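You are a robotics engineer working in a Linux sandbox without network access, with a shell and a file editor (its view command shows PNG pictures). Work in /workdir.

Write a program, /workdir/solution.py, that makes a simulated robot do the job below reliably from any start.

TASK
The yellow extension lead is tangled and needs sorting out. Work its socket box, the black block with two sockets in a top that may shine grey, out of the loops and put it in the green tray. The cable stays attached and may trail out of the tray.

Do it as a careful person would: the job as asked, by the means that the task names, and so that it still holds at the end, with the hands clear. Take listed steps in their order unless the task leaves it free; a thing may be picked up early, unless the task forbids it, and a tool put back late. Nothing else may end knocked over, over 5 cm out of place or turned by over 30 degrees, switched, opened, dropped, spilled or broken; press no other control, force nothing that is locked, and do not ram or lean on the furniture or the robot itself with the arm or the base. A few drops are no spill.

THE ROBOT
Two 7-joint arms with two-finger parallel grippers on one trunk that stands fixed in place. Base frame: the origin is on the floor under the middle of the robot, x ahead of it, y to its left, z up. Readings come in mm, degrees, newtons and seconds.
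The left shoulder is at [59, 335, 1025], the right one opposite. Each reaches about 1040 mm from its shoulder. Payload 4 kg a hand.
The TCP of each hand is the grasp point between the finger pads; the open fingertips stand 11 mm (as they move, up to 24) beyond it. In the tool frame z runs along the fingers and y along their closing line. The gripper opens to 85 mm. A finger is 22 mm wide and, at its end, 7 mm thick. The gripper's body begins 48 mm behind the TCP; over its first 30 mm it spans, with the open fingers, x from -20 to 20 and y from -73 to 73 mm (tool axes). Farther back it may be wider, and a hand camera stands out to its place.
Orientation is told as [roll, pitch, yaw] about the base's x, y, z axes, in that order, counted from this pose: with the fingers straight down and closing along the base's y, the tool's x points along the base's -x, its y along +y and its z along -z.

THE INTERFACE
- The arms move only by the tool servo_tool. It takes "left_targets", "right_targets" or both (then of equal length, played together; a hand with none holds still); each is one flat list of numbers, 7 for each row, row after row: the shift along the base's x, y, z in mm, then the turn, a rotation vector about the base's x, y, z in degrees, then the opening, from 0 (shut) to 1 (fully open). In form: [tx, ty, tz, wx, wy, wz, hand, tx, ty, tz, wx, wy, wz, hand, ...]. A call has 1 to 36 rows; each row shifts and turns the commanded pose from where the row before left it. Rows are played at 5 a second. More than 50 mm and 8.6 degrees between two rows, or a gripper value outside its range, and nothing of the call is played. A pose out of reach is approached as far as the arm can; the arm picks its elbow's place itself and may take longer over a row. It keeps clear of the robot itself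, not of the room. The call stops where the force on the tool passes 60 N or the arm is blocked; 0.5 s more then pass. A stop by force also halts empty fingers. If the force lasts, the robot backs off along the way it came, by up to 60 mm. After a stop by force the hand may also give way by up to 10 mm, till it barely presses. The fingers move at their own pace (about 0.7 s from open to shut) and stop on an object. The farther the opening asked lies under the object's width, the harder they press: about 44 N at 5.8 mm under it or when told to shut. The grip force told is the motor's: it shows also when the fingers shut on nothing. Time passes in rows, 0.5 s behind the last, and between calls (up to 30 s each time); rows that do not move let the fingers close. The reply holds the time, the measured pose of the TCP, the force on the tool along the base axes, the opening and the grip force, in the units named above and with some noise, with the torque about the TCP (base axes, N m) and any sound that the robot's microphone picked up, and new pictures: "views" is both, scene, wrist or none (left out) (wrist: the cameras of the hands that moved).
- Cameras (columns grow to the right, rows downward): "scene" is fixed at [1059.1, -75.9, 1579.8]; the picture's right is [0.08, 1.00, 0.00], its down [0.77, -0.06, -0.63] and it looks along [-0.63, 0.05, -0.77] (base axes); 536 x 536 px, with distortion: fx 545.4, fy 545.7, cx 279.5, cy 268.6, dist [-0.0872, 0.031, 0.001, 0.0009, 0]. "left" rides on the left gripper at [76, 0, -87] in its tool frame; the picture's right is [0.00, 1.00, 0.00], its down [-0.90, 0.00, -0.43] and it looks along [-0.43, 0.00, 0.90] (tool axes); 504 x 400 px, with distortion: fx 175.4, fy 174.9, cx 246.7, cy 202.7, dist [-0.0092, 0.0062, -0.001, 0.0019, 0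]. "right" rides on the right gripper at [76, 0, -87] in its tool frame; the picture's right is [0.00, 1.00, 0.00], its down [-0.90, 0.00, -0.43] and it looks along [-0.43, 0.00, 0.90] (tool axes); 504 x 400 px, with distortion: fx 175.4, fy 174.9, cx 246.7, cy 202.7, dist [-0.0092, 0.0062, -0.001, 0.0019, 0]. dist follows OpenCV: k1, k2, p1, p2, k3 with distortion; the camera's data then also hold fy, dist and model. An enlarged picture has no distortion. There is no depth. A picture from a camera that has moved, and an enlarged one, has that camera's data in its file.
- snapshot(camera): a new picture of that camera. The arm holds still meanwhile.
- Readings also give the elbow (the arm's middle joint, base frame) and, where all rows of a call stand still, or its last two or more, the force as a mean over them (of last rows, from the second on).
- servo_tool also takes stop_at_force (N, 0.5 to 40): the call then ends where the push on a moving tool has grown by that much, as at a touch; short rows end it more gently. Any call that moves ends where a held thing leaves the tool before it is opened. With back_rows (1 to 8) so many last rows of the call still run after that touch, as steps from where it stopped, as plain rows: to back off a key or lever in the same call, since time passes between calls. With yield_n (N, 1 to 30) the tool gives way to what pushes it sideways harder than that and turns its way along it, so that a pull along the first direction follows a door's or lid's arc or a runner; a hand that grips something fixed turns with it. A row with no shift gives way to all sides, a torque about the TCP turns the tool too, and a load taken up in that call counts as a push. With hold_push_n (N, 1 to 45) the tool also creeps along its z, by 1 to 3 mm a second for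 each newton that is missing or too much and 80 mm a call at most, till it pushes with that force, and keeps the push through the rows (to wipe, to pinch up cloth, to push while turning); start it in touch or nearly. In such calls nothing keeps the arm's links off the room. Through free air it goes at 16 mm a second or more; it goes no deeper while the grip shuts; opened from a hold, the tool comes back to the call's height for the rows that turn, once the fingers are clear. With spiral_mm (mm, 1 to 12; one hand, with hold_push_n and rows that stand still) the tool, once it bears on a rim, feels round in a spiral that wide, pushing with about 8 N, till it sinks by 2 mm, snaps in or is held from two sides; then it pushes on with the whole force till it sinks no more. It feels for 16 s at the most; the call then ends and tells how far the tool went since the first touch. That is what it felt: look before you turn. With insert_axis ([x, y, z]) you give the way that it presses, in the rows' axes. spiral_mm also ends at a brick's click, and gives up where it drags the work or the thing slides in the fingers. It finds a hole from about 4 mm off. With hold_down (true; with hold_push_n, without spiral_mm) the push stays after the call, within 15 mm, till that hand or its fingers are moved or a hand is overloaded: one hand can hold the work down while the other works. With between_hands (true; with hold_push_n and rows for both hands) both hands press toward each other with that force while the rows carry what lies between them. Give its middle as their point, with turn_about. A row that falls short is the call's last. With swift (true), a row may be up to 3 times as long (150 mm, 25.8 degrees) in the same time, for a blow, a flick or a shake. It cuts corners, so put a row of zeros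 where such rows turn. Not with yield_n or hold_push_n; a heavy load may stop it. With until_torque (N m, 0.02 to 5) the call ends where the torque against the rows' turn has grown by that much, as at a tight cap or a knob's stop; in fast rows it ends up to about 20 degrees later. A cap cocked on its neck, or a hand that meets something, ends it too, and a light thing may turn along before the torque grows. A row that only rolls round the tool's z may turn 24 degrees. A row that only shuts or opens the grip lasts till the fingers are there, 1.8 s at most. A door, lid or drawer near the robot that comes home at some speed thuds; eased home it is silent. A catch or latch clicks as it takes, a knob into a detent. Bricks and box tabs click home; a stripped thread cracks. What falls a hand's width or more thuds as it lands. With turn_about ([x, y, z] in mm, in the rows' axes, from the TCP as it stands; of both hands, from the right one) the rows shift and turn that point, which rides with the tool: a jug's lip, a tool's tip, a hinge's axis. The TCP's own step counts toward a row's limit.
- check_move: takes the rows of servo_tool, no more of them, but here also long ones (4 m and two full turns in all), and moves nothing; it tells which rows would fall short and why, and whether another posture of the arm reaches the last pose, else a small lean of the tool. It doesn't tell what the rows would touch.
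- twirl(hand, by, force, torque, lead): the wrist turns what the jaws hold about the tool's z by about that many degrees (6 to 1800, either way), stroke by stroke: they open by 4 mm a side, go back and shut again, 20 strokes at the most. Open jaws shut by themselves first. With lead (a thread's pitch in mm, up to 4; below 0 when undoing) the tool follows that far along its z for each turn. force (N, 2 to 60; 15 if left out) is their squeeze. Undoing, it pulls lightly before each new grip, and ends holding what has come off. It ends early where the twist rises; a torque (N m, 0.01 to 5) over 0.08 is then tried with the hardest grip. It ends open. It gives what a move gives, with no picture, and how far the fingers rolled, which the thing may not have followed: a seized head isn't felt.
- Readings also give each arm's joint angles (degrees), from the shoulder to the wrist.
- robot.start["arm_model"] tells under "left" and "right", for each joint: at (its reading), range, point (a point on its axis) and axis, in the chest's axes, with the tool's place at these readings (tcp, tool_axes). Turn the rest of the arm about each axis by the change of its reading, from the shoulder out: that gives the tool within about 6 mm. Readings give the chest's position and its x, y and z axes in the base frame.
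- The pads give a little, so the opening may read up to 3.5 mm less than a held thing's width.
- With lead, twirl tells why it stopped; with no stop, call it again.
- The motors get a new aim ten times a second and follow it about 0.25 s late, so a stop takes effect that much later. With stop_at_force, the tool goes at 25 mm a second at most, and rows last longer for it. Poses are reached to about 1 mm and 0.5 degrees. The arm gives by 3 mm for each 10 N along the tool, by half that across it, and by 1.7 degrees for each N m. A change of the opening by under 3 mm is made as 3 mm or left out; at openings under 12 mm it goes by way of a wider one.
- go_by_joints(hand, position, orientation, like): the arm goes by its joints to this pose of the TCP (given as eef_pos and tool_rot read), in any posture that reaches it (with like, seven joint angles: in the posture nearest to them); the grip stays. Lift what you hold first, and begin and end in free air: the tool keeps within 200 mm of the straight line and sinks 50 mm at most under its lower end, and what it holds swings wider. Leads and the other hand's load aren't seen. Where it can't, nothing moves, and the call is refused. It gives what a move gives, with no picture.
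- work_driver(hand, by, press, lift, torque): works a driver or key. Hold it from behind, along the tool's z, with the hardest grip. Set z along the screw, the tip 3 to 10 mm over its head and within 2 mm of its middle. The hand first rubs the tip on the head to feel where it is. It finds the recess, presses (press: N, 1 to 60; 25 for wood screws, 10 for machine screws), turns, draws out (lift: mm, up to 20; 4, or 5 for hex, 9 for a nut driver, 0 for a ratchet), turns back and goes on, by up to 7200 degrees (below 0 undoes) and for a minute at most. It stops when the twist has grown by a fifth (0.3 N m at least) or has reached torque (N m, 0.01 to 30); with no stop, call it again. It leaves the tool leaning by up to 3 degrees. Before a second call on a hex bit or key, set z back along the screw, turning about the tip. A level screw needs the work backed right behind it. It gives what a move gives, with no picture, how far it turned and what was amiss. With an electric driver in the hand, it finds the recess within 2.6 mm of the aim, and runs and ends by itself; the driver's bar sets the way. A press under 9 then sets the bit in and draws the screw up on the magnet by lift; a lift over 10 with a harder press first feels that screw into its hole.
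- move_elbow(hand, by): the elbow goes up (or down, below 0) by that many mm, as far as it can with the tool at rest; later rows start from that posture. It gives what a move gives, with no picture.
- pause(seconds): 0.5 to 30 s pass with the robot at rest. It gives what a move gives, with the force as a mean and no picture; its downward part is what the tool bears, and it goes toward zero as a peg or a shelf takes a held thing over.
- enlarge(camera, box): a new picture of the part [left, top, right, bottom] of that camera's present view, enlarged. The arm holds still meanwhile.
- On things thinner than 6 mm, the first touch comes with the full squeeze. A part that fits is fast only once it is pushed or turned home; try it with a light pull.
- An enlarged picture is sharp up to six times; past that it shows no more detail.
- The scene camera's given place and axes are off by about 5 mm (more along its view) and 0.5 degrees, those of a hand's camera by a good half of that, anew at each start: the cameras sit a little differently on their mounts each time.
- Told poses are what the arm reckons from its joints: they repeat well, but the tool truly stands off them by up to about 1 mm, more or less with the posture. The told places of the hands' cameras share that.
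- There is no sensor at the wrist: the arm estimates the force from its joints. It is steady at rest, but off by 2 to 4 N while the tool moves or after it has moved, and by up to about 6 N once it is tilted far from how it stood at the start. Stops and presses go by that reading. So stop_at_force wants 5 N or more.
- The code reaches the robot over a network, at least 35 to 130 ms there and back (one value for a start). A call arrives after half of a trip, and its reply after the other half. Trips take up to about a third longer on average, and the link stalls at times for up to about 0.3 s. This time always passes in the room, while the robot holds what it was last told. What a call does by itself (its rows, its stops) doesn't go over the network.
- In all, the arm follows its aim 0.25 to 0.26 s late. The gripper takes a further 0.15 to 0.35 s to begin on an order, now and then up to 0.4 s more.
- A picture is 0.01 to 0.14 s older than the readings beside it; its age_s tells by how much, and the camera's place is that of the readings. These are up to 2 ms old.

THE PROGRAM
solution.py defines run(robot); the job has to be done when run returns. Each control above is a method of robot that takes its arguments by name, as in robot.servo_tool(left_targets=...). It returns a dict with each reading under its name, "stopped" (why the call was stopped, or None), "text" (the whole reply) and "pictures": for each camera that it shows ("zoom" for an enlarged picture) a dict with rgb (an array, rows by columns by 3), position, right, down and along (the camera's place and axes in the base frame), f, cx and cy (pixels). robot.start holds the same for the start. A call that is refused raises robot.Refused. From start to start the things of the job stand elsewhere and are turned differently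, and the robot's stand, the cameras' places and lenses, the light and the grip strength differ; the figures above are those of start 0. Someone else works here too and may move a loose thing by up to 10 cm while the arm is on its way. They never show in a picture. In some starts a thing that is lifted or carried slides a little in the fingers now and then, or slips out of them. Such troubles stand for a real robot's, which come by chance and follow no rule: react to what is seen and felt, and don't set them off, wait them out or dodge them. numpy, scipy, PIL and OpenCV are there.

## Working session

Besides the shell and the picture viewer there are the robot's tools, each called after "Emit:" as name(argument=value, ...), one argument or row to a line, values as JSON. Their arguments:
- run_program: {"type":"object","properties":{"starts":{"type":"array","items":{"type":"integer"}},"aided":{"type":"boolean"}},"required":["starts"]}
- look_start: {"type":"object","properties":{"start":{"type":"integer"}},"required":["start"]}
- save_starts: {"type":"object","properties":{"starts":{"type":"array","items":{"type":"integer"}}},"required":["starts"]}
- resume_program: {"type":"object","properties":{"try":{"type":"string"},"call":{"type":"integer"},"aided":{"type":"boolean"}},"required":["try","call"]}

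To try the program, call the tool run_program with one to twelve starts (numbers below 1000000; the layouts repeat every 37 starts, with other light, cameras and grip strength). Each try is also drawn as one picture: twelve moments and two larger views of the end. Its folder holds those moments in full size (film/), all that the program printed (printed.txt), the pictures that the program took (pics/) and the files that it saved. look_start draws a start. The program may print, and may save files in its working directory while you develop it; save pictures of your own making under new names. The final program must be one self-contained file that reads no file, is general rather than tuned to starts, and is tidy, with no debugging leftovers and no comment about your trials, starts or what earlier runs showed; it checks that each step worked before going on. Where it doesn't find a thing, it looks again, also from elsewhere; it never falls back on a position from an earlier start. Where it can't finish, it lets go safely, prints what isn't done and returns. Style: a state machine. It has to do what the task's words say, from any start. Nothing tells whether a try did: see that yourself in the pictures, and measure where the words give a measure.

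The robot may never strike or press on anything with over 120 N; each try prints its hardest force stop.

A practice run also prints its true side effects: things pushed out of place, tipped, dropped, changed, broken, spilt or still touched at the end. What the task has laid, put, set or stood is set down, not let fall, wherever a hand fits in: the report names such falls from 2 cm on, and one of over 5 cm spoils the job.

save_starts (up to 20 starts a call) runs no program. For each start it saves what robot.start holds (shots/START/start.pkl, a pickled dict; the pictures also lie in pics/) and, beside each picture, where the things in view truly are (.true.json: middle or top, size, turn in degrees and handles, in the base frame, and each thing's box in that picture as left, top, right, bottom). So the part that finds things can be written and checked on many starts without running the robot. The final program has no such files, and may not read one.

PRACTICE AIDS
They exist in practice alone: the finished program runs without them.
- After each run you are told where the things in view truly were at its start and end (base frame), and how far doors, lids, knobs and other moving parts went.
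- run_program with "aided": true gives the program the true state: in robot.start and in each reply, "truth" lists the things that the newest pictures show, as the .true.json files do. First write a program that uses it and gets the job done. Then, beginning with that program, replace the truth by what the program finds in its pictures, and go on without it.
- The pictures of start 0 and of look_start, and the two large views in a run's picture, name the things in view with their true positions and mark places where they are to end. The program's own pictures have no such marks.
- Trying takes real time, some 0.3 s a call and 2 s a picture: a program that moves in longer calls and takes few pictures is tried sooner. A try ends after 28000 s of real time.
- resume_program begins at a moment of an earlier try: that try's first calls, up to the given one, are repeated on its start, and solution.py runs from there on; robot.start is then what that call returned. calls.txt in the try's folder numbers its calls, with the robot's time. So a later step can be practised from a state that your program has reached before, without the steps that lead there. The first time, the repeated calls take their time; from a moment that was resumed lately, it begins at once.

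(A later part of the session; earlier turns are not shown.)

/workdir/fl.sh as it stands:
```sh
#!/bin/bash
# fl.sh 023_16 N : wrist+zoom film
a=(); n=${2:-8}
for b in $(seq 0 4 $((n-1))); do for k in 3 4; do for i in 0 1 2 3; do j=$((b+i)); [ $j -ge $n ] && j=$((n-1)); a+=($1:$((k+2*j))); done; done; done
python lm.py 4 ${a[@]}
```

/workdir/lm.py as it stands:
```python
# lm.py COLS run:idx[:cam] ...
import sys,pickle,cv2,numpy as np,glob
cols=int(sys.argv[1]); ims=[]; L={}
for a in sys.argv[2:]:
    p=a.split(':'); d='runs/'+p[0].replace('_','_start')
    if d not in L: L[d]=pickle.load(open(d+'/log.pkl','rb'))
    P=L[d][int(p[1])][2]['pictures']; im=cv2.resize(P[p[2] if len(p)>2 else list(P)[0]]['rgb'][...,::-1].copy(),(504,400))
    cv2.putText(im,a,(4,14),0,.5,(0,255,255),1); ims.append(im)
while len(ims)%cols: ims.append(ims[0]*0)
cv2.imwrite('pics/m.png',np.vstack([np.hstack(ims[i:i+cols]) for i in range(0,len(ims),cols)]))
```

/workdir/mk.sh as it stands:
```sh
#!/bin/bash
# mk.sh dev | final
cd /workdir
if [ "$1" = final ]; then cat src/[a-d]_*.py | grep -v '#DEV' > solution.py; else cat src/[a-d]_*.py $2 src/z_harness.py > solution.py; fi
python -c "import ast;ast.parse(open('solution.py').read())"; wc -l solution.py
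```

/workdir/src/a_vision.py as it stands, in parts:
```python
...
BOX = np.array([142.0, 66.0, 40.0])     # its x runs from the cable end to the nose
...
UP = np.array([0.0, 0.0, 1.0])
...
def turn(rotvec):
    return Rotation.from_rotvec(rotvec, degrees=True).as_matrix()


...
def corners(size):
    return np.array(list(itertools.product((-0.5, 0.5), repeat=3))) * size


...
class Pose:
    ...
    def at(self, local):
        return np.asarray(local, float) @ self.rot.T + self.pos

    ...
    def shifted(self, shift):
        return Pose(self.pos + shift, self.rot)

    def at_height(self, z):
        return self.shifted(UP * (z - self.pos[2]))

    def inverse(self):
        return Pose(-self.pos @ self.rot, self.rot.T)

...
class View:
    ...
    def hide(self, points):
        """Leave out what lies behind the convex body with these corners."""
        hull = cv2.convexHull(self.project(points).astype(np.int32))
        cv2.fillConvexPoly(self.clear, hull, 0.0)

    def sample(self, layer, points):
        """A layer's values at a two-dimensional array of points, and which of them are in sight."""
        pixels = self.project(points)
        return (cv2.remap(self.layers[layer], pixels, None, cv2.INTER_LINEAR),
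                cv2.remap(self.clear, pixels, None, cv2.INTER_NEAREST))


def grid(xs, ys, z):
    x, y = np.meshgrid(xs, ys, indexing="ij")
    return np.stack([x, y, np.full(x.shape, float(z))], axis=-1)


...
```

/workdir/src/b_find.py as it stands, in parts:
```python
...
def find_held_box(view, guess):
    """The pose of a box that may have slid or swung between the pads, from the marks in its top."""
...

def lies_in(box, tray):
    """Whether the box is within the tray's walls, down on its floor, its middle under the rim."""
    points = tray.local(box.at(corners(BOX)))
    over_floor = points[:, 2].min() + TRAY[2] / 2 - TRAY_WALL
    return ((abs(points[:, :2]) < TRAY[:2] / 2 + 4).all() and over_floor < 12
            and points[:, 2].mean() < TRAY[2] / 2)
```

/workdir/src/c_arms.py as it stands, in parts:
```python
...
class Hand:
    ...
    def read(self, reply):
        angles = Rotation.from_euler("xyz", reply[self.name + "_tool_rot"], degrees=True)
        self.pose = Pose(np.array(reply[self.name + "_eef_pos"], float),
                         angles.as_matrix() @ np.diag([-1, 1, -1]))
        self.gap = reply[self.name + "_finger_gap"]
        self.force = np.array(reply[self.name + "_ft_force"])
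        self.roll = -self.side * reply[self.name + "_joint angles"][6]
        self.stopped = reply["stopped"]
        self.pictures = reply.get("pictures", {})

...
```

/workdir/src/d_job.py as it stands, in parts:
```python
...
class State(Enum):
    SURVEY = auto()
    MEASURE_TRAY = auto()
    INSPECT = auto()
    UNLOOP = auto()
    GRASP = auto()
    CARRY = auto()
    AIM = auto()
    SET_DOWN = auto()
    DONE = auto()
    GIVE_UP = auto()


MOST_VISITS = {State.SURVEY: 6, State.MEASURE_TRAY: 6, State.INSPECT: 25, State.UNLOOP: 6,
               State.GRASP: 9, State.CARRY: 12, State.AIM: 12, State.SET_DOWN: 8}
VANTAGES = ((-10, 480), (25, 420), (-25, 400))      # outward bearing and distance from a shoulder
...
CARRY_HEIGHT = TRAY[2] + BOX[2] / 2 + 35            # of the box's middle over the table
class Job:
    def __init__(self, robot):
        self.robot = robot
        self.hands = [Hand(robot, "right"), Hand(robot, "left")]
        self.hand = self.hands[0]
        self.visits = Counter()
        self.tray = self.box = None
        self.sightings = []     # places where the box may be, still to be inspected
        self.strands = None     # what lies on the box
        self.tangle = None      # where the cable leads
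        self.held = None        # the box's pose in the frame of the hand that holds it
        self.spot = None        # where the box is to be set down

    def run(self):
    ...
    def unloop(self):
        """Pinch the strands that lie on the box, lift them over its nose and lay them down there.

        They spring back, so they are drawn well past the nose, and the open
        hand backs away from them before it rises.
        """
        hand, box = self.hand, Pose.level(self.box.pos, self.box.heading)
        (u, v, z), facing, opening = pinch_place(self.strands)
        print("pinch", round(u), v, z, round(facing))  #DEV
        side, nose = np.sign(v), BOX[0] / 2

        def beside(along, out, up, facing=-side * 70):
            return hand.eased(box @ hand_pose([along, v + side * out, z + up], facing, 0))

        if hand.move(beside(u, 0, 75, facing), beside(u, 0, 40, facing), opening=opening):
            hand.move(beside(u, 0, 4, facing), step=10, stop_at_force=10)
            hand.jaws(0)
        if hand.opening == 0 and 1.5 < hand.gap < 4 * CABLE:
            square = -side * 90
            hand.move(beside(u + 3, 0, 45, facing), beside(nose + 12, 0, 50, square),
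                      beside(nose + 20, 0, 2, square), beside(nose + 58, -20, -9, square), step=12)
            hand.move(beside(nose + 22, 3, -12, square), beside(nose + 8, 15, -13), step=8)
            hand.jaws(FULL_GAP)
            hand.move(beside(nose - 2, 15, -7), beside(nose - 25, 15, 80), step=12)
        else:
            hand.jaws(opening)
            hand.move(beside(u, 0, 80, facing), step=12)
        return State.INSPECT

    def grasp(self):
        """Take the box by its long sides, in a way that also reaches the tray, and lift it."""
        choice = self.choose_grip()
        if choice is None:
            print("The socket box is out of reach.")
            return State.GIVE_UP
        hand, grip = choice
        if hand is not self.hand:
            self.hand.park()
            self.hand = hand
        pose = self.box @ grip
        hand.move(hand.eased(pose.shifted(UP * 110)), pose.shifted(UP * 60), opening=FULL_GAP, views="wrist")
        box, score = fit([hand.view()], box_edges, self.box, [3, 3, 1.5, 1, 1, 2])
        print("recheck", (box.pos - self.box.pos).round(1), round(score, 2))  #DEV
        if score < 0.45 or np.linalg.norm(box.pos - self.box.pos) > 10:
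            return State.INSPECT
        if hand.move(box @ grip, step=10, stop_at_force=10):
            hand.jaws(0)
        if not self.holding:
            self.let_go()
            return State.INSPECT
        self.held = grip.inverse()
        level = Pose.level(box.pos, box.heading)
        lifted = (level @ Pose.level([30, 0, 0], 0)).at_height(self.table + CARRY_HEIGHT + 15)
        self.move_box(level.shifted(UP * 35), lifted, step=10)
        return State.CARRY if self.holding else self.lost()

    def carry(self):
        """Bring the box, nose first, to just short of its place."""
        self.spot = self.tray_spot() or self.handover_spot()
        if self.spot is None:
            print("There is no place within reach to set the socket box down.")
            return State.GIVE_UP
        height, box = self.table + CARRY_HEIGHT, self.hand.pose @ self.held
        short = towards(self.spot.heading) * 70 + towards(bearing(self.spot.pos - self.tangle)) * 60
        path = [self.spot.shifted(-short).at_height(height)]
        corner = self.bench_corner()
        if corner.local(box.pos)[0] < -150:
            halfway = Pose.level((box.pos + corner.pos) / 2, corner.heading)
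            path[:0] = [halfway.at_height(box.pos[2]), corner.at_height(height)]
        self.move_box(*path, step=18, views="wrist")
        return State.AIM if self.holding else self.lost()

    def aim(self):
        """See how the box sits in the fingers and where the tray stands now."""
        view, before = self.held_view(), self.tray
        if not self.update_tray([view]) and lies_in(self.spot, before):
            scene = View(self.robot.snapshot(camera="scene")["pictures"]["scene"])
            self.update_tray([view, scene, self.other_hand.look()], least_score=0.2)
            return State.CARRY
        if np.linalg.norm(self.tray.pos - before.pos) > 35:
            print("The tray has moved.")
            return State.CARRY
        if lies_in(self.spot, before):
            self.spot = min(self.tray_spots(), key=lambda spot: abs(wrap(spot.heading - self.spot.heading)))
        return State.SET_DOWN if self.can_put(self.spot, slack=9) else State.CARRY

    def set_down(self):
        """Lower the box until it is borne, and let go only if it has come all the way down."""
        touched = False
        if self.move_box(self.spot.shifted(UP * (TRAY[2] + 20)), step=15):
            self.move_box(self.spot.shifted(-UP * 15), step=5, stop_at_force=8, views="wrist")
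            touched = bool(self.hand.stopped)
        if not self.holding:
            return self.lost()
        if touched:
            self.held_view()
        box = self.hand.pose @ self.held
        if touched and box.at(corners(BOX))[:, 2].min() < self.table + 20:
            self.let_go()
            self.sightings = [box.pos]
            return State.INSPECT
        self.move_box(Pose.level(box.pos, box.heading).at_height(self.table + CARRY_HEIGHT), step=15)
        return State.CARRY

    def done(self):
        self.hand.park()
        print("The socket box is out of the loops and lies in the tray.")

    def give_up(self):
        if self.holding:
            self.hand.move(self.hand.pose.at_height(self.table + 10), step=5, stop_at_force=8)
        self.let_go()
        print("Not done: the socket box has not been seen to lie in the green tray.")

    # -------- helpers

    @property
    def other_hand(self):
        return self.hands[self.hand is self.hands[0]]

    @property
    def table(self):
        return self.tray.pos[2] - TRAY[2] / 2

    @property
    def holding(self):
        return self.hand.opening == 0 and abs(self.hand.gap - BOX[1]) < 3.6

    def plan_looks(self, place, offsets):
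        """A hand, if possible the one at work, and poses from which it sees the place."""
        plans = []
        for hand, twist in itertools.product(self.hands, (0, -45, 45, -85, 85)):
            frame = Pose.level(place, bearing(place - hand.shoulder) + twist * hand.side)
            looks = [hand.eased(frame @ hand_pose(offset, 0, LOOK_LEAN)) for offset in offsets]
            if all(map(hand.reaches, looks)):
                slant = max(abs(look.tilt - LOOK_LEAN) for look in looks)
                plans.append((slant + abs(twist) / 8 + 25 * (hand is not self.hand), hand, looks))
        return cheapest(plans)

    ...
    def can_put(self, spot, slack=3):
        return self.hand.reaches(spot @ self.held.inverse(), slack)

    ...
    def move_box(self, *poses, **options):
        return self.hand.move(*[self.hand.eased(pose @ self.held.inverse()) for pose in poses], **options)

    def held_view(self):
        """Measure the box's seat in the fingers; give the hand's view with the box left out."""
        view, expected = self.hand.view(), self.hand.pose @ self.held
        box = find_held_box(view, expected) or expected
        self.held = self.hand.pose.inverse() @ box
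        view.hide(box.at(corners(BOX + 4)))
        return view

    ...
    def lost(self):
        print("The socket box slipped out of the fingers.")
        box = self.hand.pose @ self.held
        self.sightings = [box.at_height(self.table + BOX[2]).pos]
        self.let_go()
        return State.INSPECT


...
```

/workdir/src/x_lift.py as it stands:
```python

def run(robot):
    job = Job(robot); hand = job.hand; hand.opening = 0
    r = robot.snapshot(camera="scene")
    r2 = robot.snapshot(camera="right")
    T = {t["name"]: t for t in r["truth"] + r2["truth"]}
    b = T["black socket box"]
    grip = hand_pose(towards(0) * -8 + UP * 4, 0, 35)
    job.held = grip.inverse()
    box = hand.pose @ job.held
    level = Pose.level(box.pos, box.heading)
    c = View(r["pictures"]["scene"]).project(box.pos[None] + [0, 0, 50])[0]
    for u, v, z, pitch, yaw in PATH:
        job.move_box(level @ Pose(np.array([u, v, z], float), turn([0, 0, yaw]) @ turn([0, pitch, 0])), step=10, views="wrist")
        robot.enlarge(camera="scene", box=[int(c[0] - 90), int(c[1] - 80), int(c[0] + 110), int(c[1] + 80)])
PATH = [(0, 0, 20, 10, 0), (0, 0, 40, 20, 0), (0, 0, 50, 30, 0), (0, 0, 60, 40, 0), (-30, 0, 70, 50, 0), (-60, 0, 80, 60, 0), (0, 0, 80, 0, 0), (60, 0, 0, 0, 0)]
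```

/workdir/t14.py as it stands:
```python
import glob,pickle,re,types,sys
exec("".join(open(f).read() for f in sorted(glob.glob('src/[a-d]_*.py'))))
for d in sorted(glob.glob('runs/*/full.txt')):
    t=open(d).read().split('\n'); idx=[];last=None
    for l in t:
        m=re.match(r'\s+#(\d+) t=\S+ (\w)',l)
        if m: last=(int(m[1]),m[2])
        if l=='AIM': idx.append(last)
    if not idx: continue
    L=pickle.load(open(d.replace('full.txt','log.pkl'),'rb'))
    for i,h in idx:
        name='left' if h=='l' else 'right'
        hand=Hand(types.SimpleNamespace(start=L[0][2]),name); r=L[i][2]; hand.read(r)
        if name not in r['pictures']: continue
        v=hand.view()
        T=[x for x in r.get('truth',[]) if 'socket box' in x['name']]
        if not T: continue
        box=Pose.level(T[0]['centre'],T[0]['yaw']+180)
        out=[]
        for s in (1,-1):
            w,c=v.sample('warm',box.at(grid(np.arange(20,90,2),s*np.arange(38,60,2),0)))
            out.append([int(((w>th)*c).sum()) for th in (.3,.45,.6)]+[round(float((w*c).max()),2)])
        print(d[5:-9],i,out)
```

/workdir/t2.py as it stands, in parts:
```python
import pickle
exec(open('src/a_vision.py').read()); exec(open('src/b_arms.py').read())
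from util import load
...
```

View /workdir/pics/m.png

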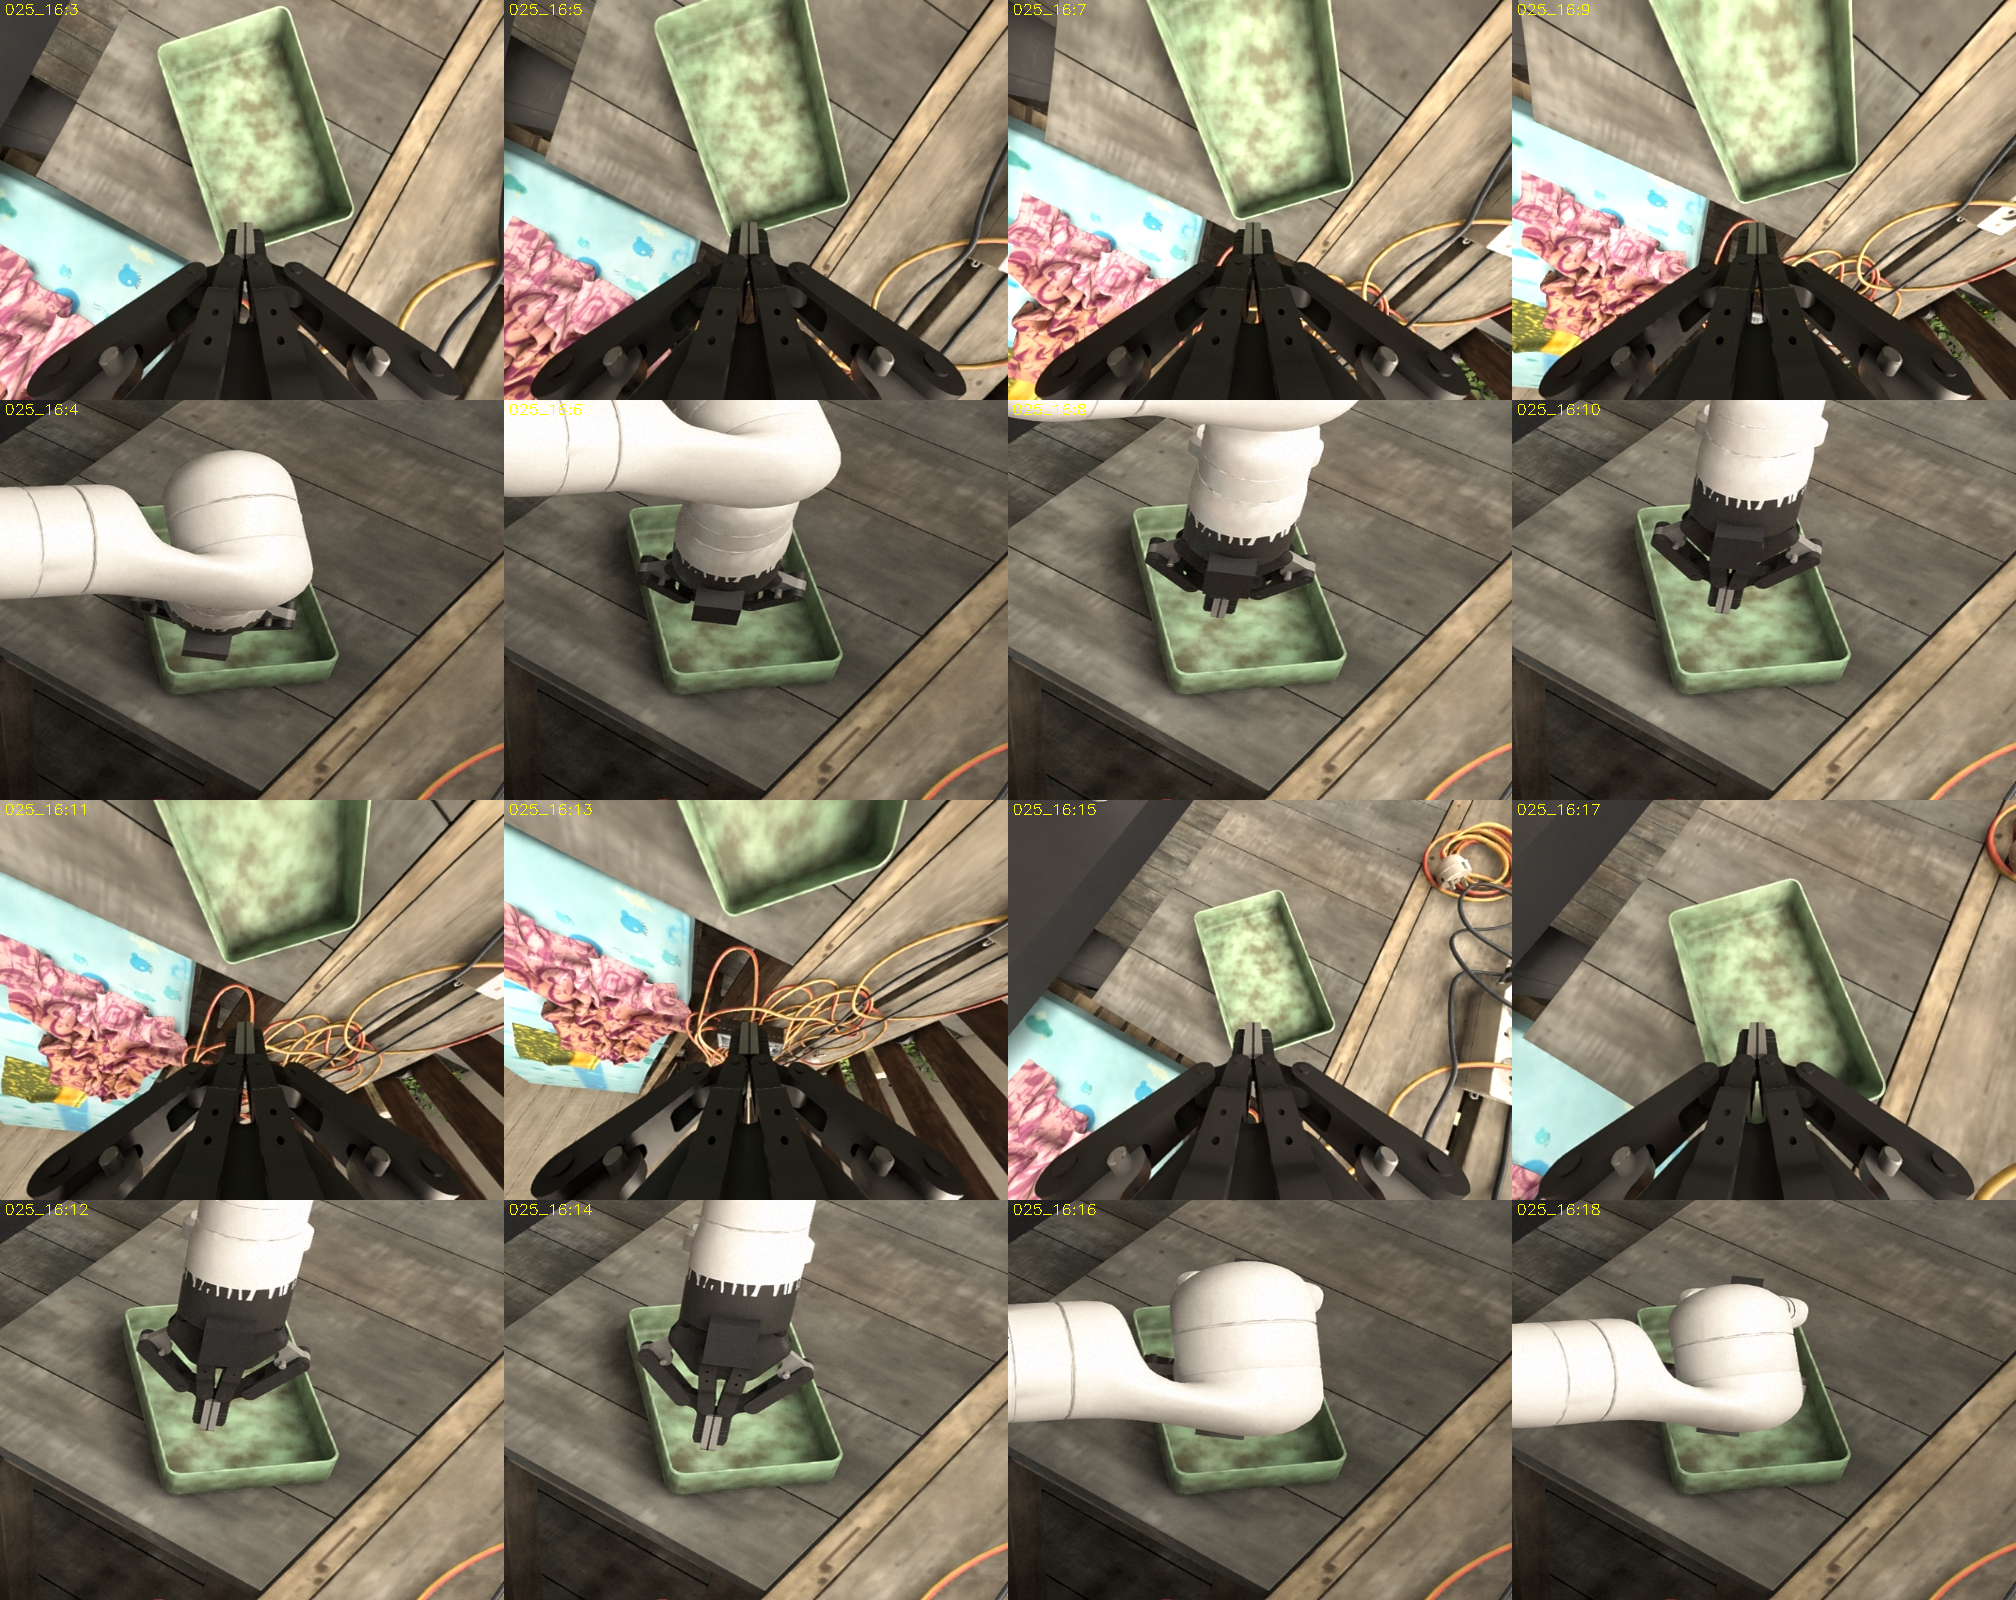

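Emit:
resume_program(
  try="022_start4",
  call=21,
  aided=true,
)

```text
start 4: the program ran to its end; ended at 81 s after 18 calls; force stops 0; side effects: socket box is still touched; long lead is still touched; picture: runs/026_start4/film.png
truly, at the start (base frame, mm): black socket box middle [733.0, -224.0, 754.0], turned -157.0 degrees; pale green tray middle [426.0, 379.0, 742.0], turned 125.0 degrees; long orange lead middle [772.0, -283.0, 730.0]; cream plug of the power strip middle [736.0, 465.0, 743.0], turned -139.0 degrees
truly, at the end (base frame, mm): black socket box middle [442.0, 336.0, 814.0], turned -67.0 degrees; pale green tray middle [405.0, 412.0, 742.0], turned 134.0 degrees; cream plug of the power strip middle [736.0, 465.0, 743.0], turned -139.0 degrees
 | tilt 179 | short: 0
```

```bash
cd /workdir && ./fl.sh 026_4 8; cat runs/026_start4/full.txt | cut -c1-200
```

```text
        T  box [467.0, 281.0, 816.0] 113 178
        T tray [422.0, 384.0, 742.0] -53 0
        T  box [467.0, 281.0, 815.0] 113 178
   #3 t=68.7 r [469, 277, 844] [0, 25, -66] [0, -1, -2] 66.4 [36, 66, -33, 45, 8, 62, 62] 
        T  box [468.0, 281.0, 836.0] 113 169
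        T  box [468.0, 281.0, 835.0] 113 169
   #5 t=70.2 r [468, 277, 865] [0, 15, -67] [0, -2, -4] 66.4 [44, 67, -27, 31, 12, 76, 57] 
        T  box [467.0, 280.0, 856.0] 113 158
        T  box [467.0, 281.0, 856.0] 113 158
   #7 t=71.3 r [468, 279, 877] [5, 9, -66] [-2, 0, -5] 66.4 [48, 64, -23, 34, 17, 74, 53] 
        T  box [469.0, 281.0, 868.0] 109 152
        T  box [469.0, 281.0, 868.0] 109 151
   #9 t=72.6 r [467, 280, 886] [10, 1, -67] [-1, -2, -4] 66.4 [54, 63, -18, 33, 22, 76, 49] 
        T  box [468.0, 281.0, 876.0] 105 144
        T  box [469.0, 282.0, 877.0] 105 144
   #11 t=74.4 r [478, 255, 897] [14, -6, -69] [-1, 0, -3] 66.4 [57, 62, -13, 35, 26, 79, 45] 
        T  box [480.0, 255.0, 888.0] 99 135
        T  box [481.0, 255.0, 888.0] 99 135
   #13 t=75.9 r [491, 228, 908] [18, -14, -73] [-1, 2, -3] 66.4 [60, 61, -9, 36, 30, 82, 42] 
        T  box [494.0, 228.0, 900.0] 90 127
        T  box [494.0, 227.0, 899.0] 90 127
   #15 t=78.0 r [469, 276, 903] [0, 34, -67] [0, -2, -1] 66.4 [30, 62, -39, 50, 3, 59, 66] 
        T  box [467.0, 282.0, 896.0] 113 178
        T tray [420.0, 389.0, 742.0] -52 0
        T  box [467.0, 281.0, 895.0] 113 178
        T tray [419.0, 391.0, 742.0] -52 0
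   #17 t=80.9 r [444, 330, 821] [0, 36, -67] [2, -4, -3] 66.4 [36, 71, -38, 46, 3, 53, 66] 
        T  box [442.0, 336.0, 814.0] 113 179
        T tray [405.0, 412.0, 742.0] -46 0
```

View /workdir/pics/m.png

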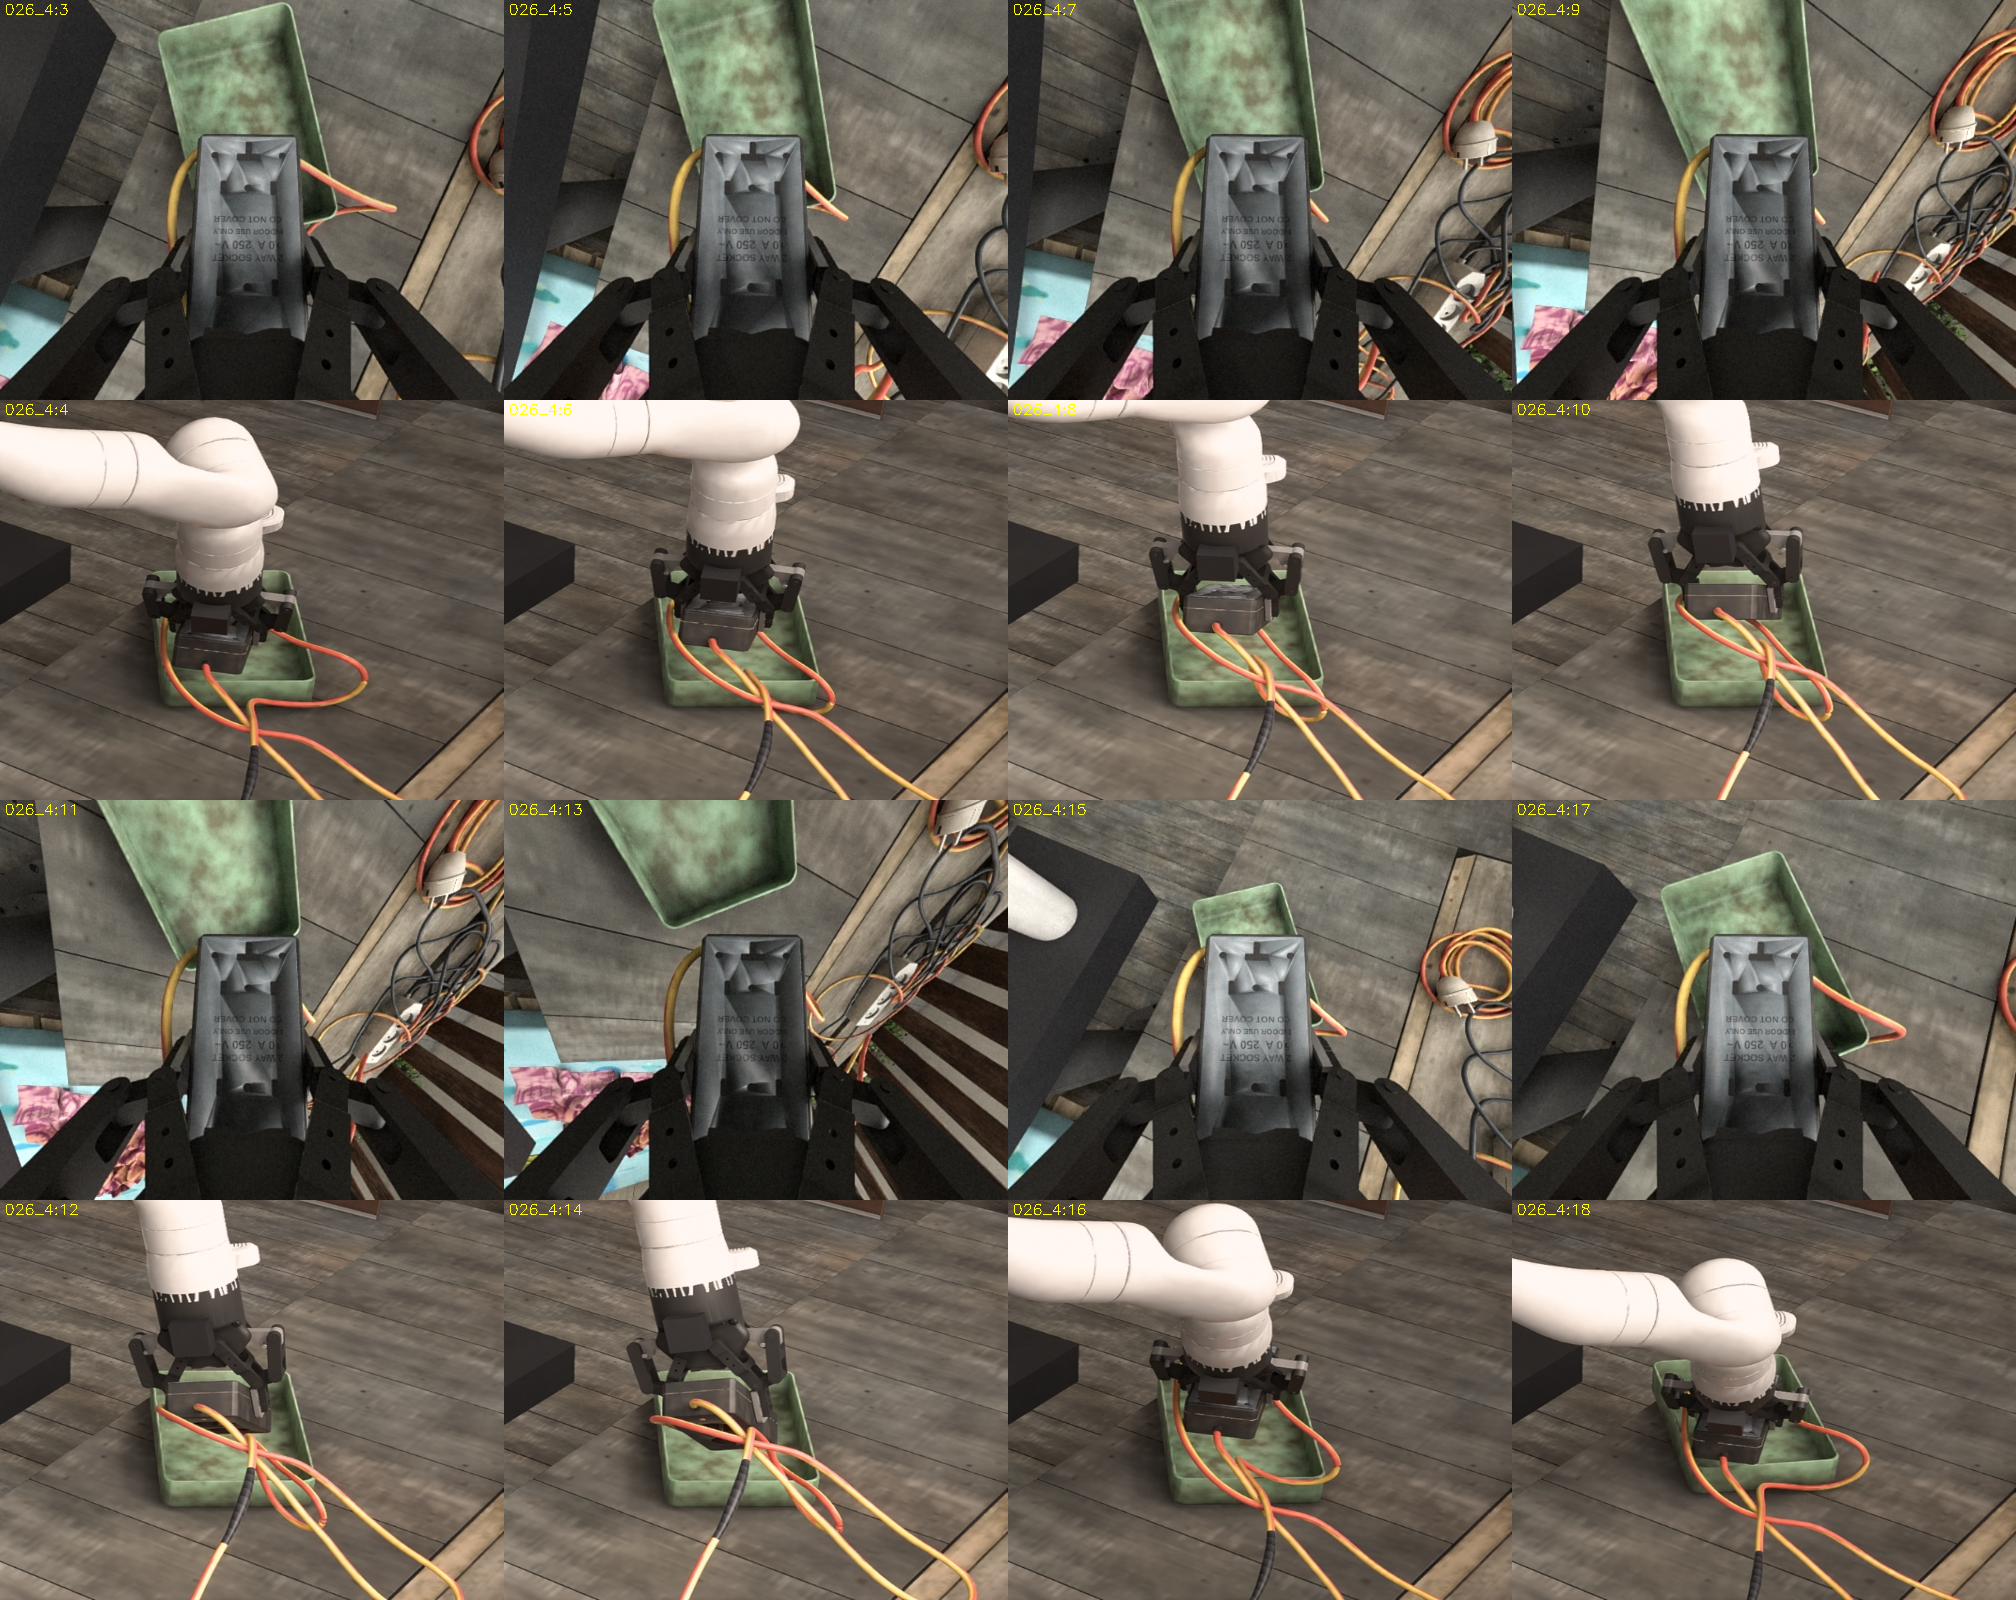

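```bash
cd /workdir && sed -i 's/^PATH = .*/PATH = [(-40, 0, 80, 0, 0), (-80, 0, 160, 10, 0), (-120, 0, 220, 30, 0), (-120, 0, 160, 0, -45), (-120, 0, 120, 0, -90), (-120, 0, 120, 0, 0), (-120, 0, 120, 0, 50), (-60, 0, 20, 0, 0)]/' src/x_lift.py; ./mk.sh dev src/x_lift.py
```

```text
921 solution.py
```

Emit:
resume_program(
  try="022_start4",
  call=21,
  aided=true,
)

```text
start 4: the program ran to its end; ended at 89 s after 18 calls; force stops 0; side effects: socket box is still touched; picture: runs/027_start4/film.png
truly, at the start (base frame, mm): black socket box middle [733.0, -224.0, 754.0], turned -157.0 degrees; pale green tray middle [426.0, 379.0, 742.0], turned 125.0 degrees; long orange lead middle [772.0, -283.0, 730.0]; cream plug of the power strip middle [736.0, 465.0, 743.0], turned -139.0 degrees
truly, at the end (base frame, mm): black socket box middle [491.0, 226.0, 835.0], turned -67.0 degrees; pale green tray middle [422.0, 384.0, 742.0], turned 127.0 degrees; cream plug of the power strip middle [736.0, 465.0, 743.0], turned -139.0 degrees; white power strip middle [891.0, 217.0, 740.0], turned -82.0 degrees; grey and orange lead of the power strip middle [894.0, 291.0, 735.0]
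 | tilt 178 | short: 0
```

```bash
cd /workdir && ./fl.sh 027_4 8; cat runs/027_start4/full.txt | cut -c1-200 | grep -v 'T  box'
```

```text
        T tray [422.0, 384.0, 742.0] -53 0
   #3 t=69.9 r [485, 239, 903] [0, 35, -67] [0, -1, -4] 66.4 [24, 61, -41, 54, 3, 59, 69] 
   #5 t=72.8 r [500, 204, 984] [0, 25, -67] [-1, -3, -3] 66.4 [29, 55, -36, 42, 7, 77, 64] 
   #7 t=75.1 r [515, 169, 1046] [8, 8, -66] [-2, 0, -4] 66.4 [38, 49, -28, 35, 17, 88, 60] 
   #9 t=77.7 r [510, 165, 983] [0, 35, -112] [-1, -2, -2] 66.4 [24, 36, -27, 84, 1, 31, 25] 
   #11 t=79.8 r [506, 170, 942] [0, 35, -157] [-2, 0, -2] 66.4 [70, 37, 23, 87, 8, 28, -38] 
   #13 t=82.7 r [516, 165, 942] [0, 35, -67] [0, -2, -2] 66.0 [13, 59, -51, 57, 10, 64, 69] 
   #15 t=85.6 r [521, 171, 943] [22, 24, -6] [0, 0, -3] 66.0 [21, 68, -58, 35, 20, 86, 120] 
   #17 t=88.8 r [492, 221, 842] [0, 35, -67] [-2, -1, -2] 66.0 [20, 67, -48, 59, 13, 53, 68] 
```

View /workdir/pics/m.png

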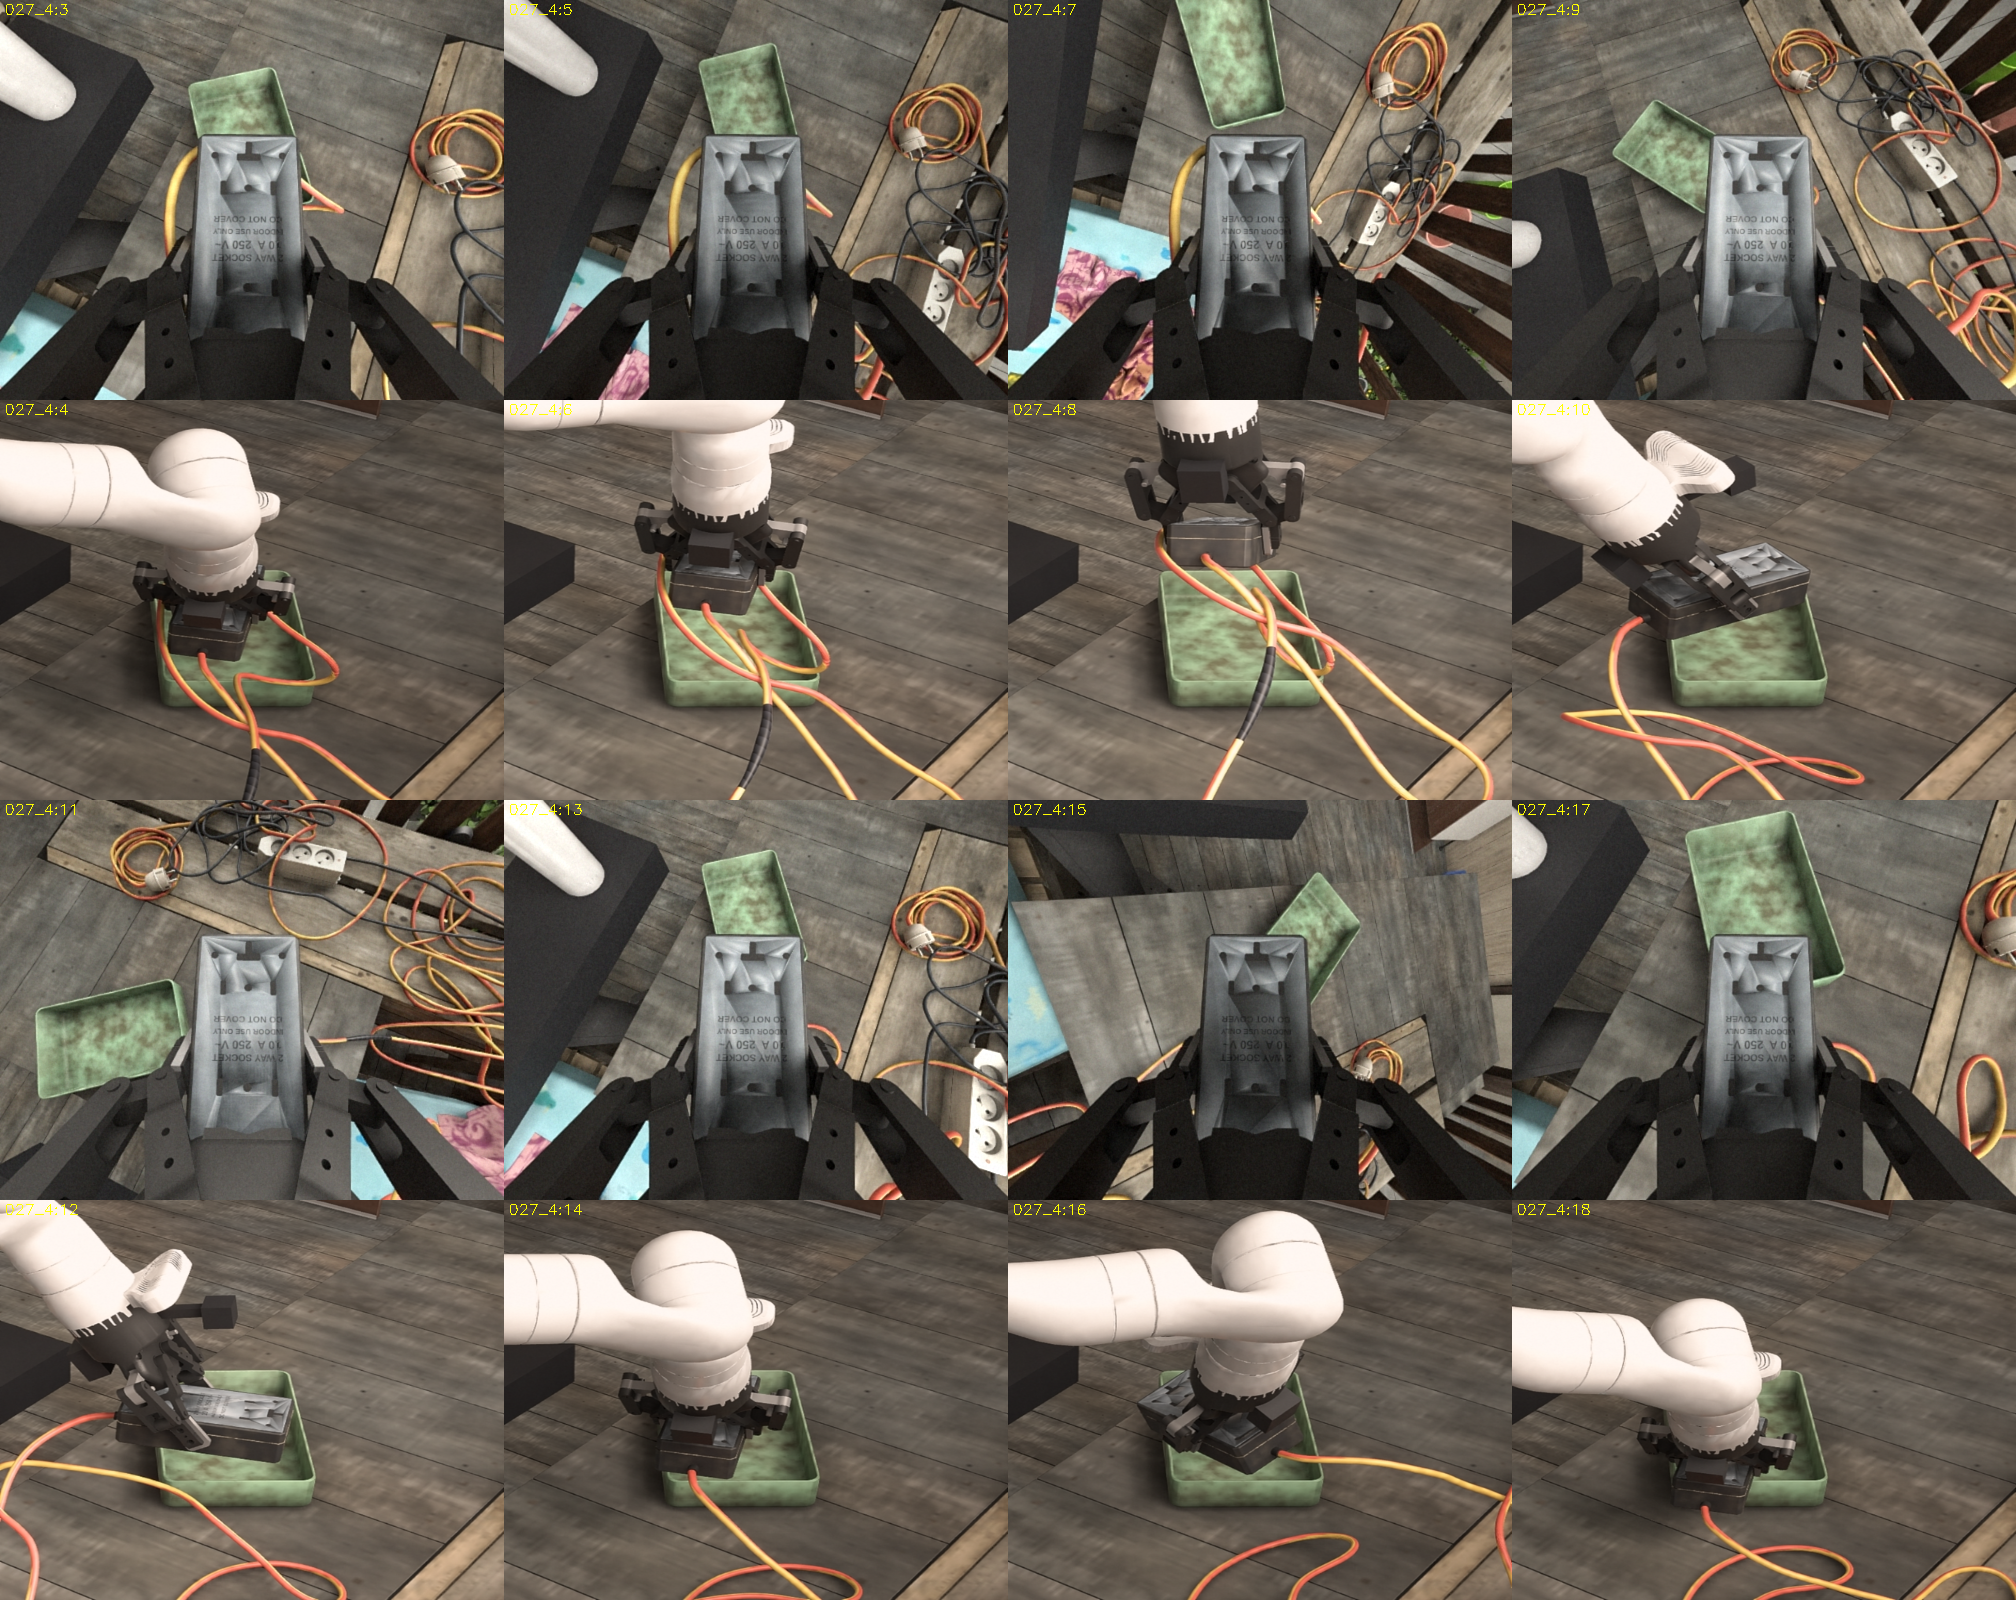

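```bash
cd /workdir && python - <<'EOF'
import re
p='src/d_job.py'; s=open(p).read()
s=s.replace("""    GRASP = auto()
    CARRY = auto()
    AIM = auto()
""","""    GRASP = auto()
    LIFT = auto()
    CARRY = auto()
    AIM = auto()
    SHED = auto()
""")
s=s.replace("""               State.GRASP: 9, State.CARRY: 12, State.AIM: 12, State.SET_DOWN: 8}""",
"""               State.GRASP: 9, State.LIFT: 9, State.CARRY: 15, State.AIM: 15, State.SHED: 3,
               State.SET_DOWN: 8}""")
s=s.replace("""        self.spot = None        # where the box is to be set down
""","""        self.snared = False     # whether a loop has come along with it
        self.spot = None        # where the box is to be set down
""")
s=s.replace("""        They spring back, so they are drawn well past the nose, and the open
        hand backs away from them before it rises.
""","""        They spring back, so they are first drawn well past the nose to gain slack,
        then eased against it, and the open hand backs away from them as it rises.
""")
s=s.replace("""in a way that also reaches the tray, and lift it.""","""in a way that also reaches the tray.""")
s=s.replace("""        self.held = grip.inverse()
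        level = Pose.level(box.pos, box.heading)
        lifted = (level @ Pose.level([30, 0, 0], 0)).at_height(self.table + CARRY_HEIGHT + 15)
        self.move_box(level.shifted(UP * 35), lifted, step=10)
        return State.CARRY if self.holding else self.lost()
""","""        self.held = grip.inverse()
        return State.LIFT

    def lift(self):
        \"\"\"Lift the box, dipping its nose on the way so that strands against it slide off below.\"\"\"
        level = self.held_box.levelled()
        dipped = level @ Pose(np.array([5, 0, 85]), turn([0, 35, 0]))
        self.move_box(level.shifted(UP * 25), dipped, level @ Pose.level([25, 0, 105], 0), step=10)
        return State.CARRY if self.holding else self.lost()
""")
s=s.replace("height, box = self.table + CARRY_HEIGHT, self.hand.pose @ self.held","height, box = self.table + CARRY_HEIGHT, self.held_box")
s=s.replace("""        \"\"\"See how the box sits in the fingers and where the tray stands now.\"\"\"
        view, before = self.held_view(), self.tray
""","""        \"\"\"See how the box sits in the fingers, that it is free, and where the tray stands now.\"\"\"
        view, before = self.held_view(), self.tray
        self.snared = loop_at_nose(view, self.held_box)
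        if self.snared and self.visits[State.SHED] < MOST_VISITS[State.SHED]:
            return State.SHED
""")
s=s.replace("""    def set_down(self):""","""    def shed(self):
        \"\"\"Draw the box back and up and swing its nose aside, out of a loop that has come along.\"\"\"
        raised = self.held_box.levelled() @ Pose.level([-70, 0, 140], 0)
        swung = raised @ Pose.level([0, 0, 0], 65 * (-1) ** self.visits[State.SHED])
        if self.can_put(swung, slack=25):
            self.move_box(raised, swung, raised, step=15)
        return State.CARRY if self.holding else self.lost()

    def set_down(self):""")
s=s.replace("""        box = self.hand.pose @ self.held
        if touched and""","""        box = self.held_box
        if touched and""")
s=s.replace("self.move_box(Pose.level(box.pos, box.heading).at_height(","self.move_box(box.levelled().at_height(")
s=s.replace("hand, box = self.hand, Pose.level(self.box.pos, self.box.heading)","hand, box = self.hand, self.box.levelled()")
s=s.replace("""    def plan_looks(self""","""    @property
    def held_box(self):
        return self.hand.pose @ self.held

    def plan_looks(self""")
s=s.replace("""        view, expected = self.hand.view(), self.hand.pose @ self.held
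        box = find_held_box(view, expected) or expected
""","""        view = self.hand.view()
        box = find_held_box(view, self.held_box) or self.held_box
""")
s=s.replace("""        box = self.hand.pose @ self.held
        self.sightings = [box.at_height(self.table + BOX[2]).pos]""","""        self.sightings = [self.held_box.at_height(self.table + BOX[2]).pos]""")
s=s.replace("""        print("The socket box is out of the loops and lies in the tray.")""","""        if self.snared:
            print("Not quite done: the socket box lies in the tray, but a loop has come along.")
        else:
            print("The socket box is out of the loops and lies in the tray.")""")
open(p,'w').write(s)
p='src/a_vision.py'; s=open(p).read()
s=s.replace("""    def inverse(self):""","""    def levelled(self):
        return Pose.level(self.pos, self.heading)

    def inverse(self):""")
open(p,'w').write(s)
p='src/b_find.py'; s=open(p).read()
s=s.replace("""def lies_in(box, tray):""","""def loop_at_nose(view, box):
    \"\"\"Whether cable runs close by both sides of a held box's nose.\"\"\"
    strips = (grid(np.arange(20, 90, 2), side * np.arange(38, 60, 2), 0) for side in (-1, 1))
    samples = (view.sample("warm", box.at(strip)) for strip in strips)
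    return all(((warm > 0.3) * clear).sum() > 8 for warm, clear in samples)


def lies_in(box, tray):""")
open(p,'w').write(s)
p='src/c_arms.py'; s=open(p).read()
s=s.replace("""        self.force = np.array(reply[self.name + "_ft_force"])\n""","")
open(p,'w').write(s)
s=open('t14.py').read()
s=s[:s.index("        out=[]")]+"""        v.hide(box.at(corners(BOX+4)))
        if loop_at_nose(v,box): print(d[5:-9],i)
"""
open('t14.py','w').write(s)
EOF
grep -n "hand.pose @ self.held" src/d_job.py; python t14.py; ./mk.sh dev
```

```text
265:        return self.hand.pose @ self.held
013_start19 21
022_start16 21
022_start4 21
022_start4 25
022_start4 26
022_start4 39
022_start4 43
022_start4 44
939 solution.py
```

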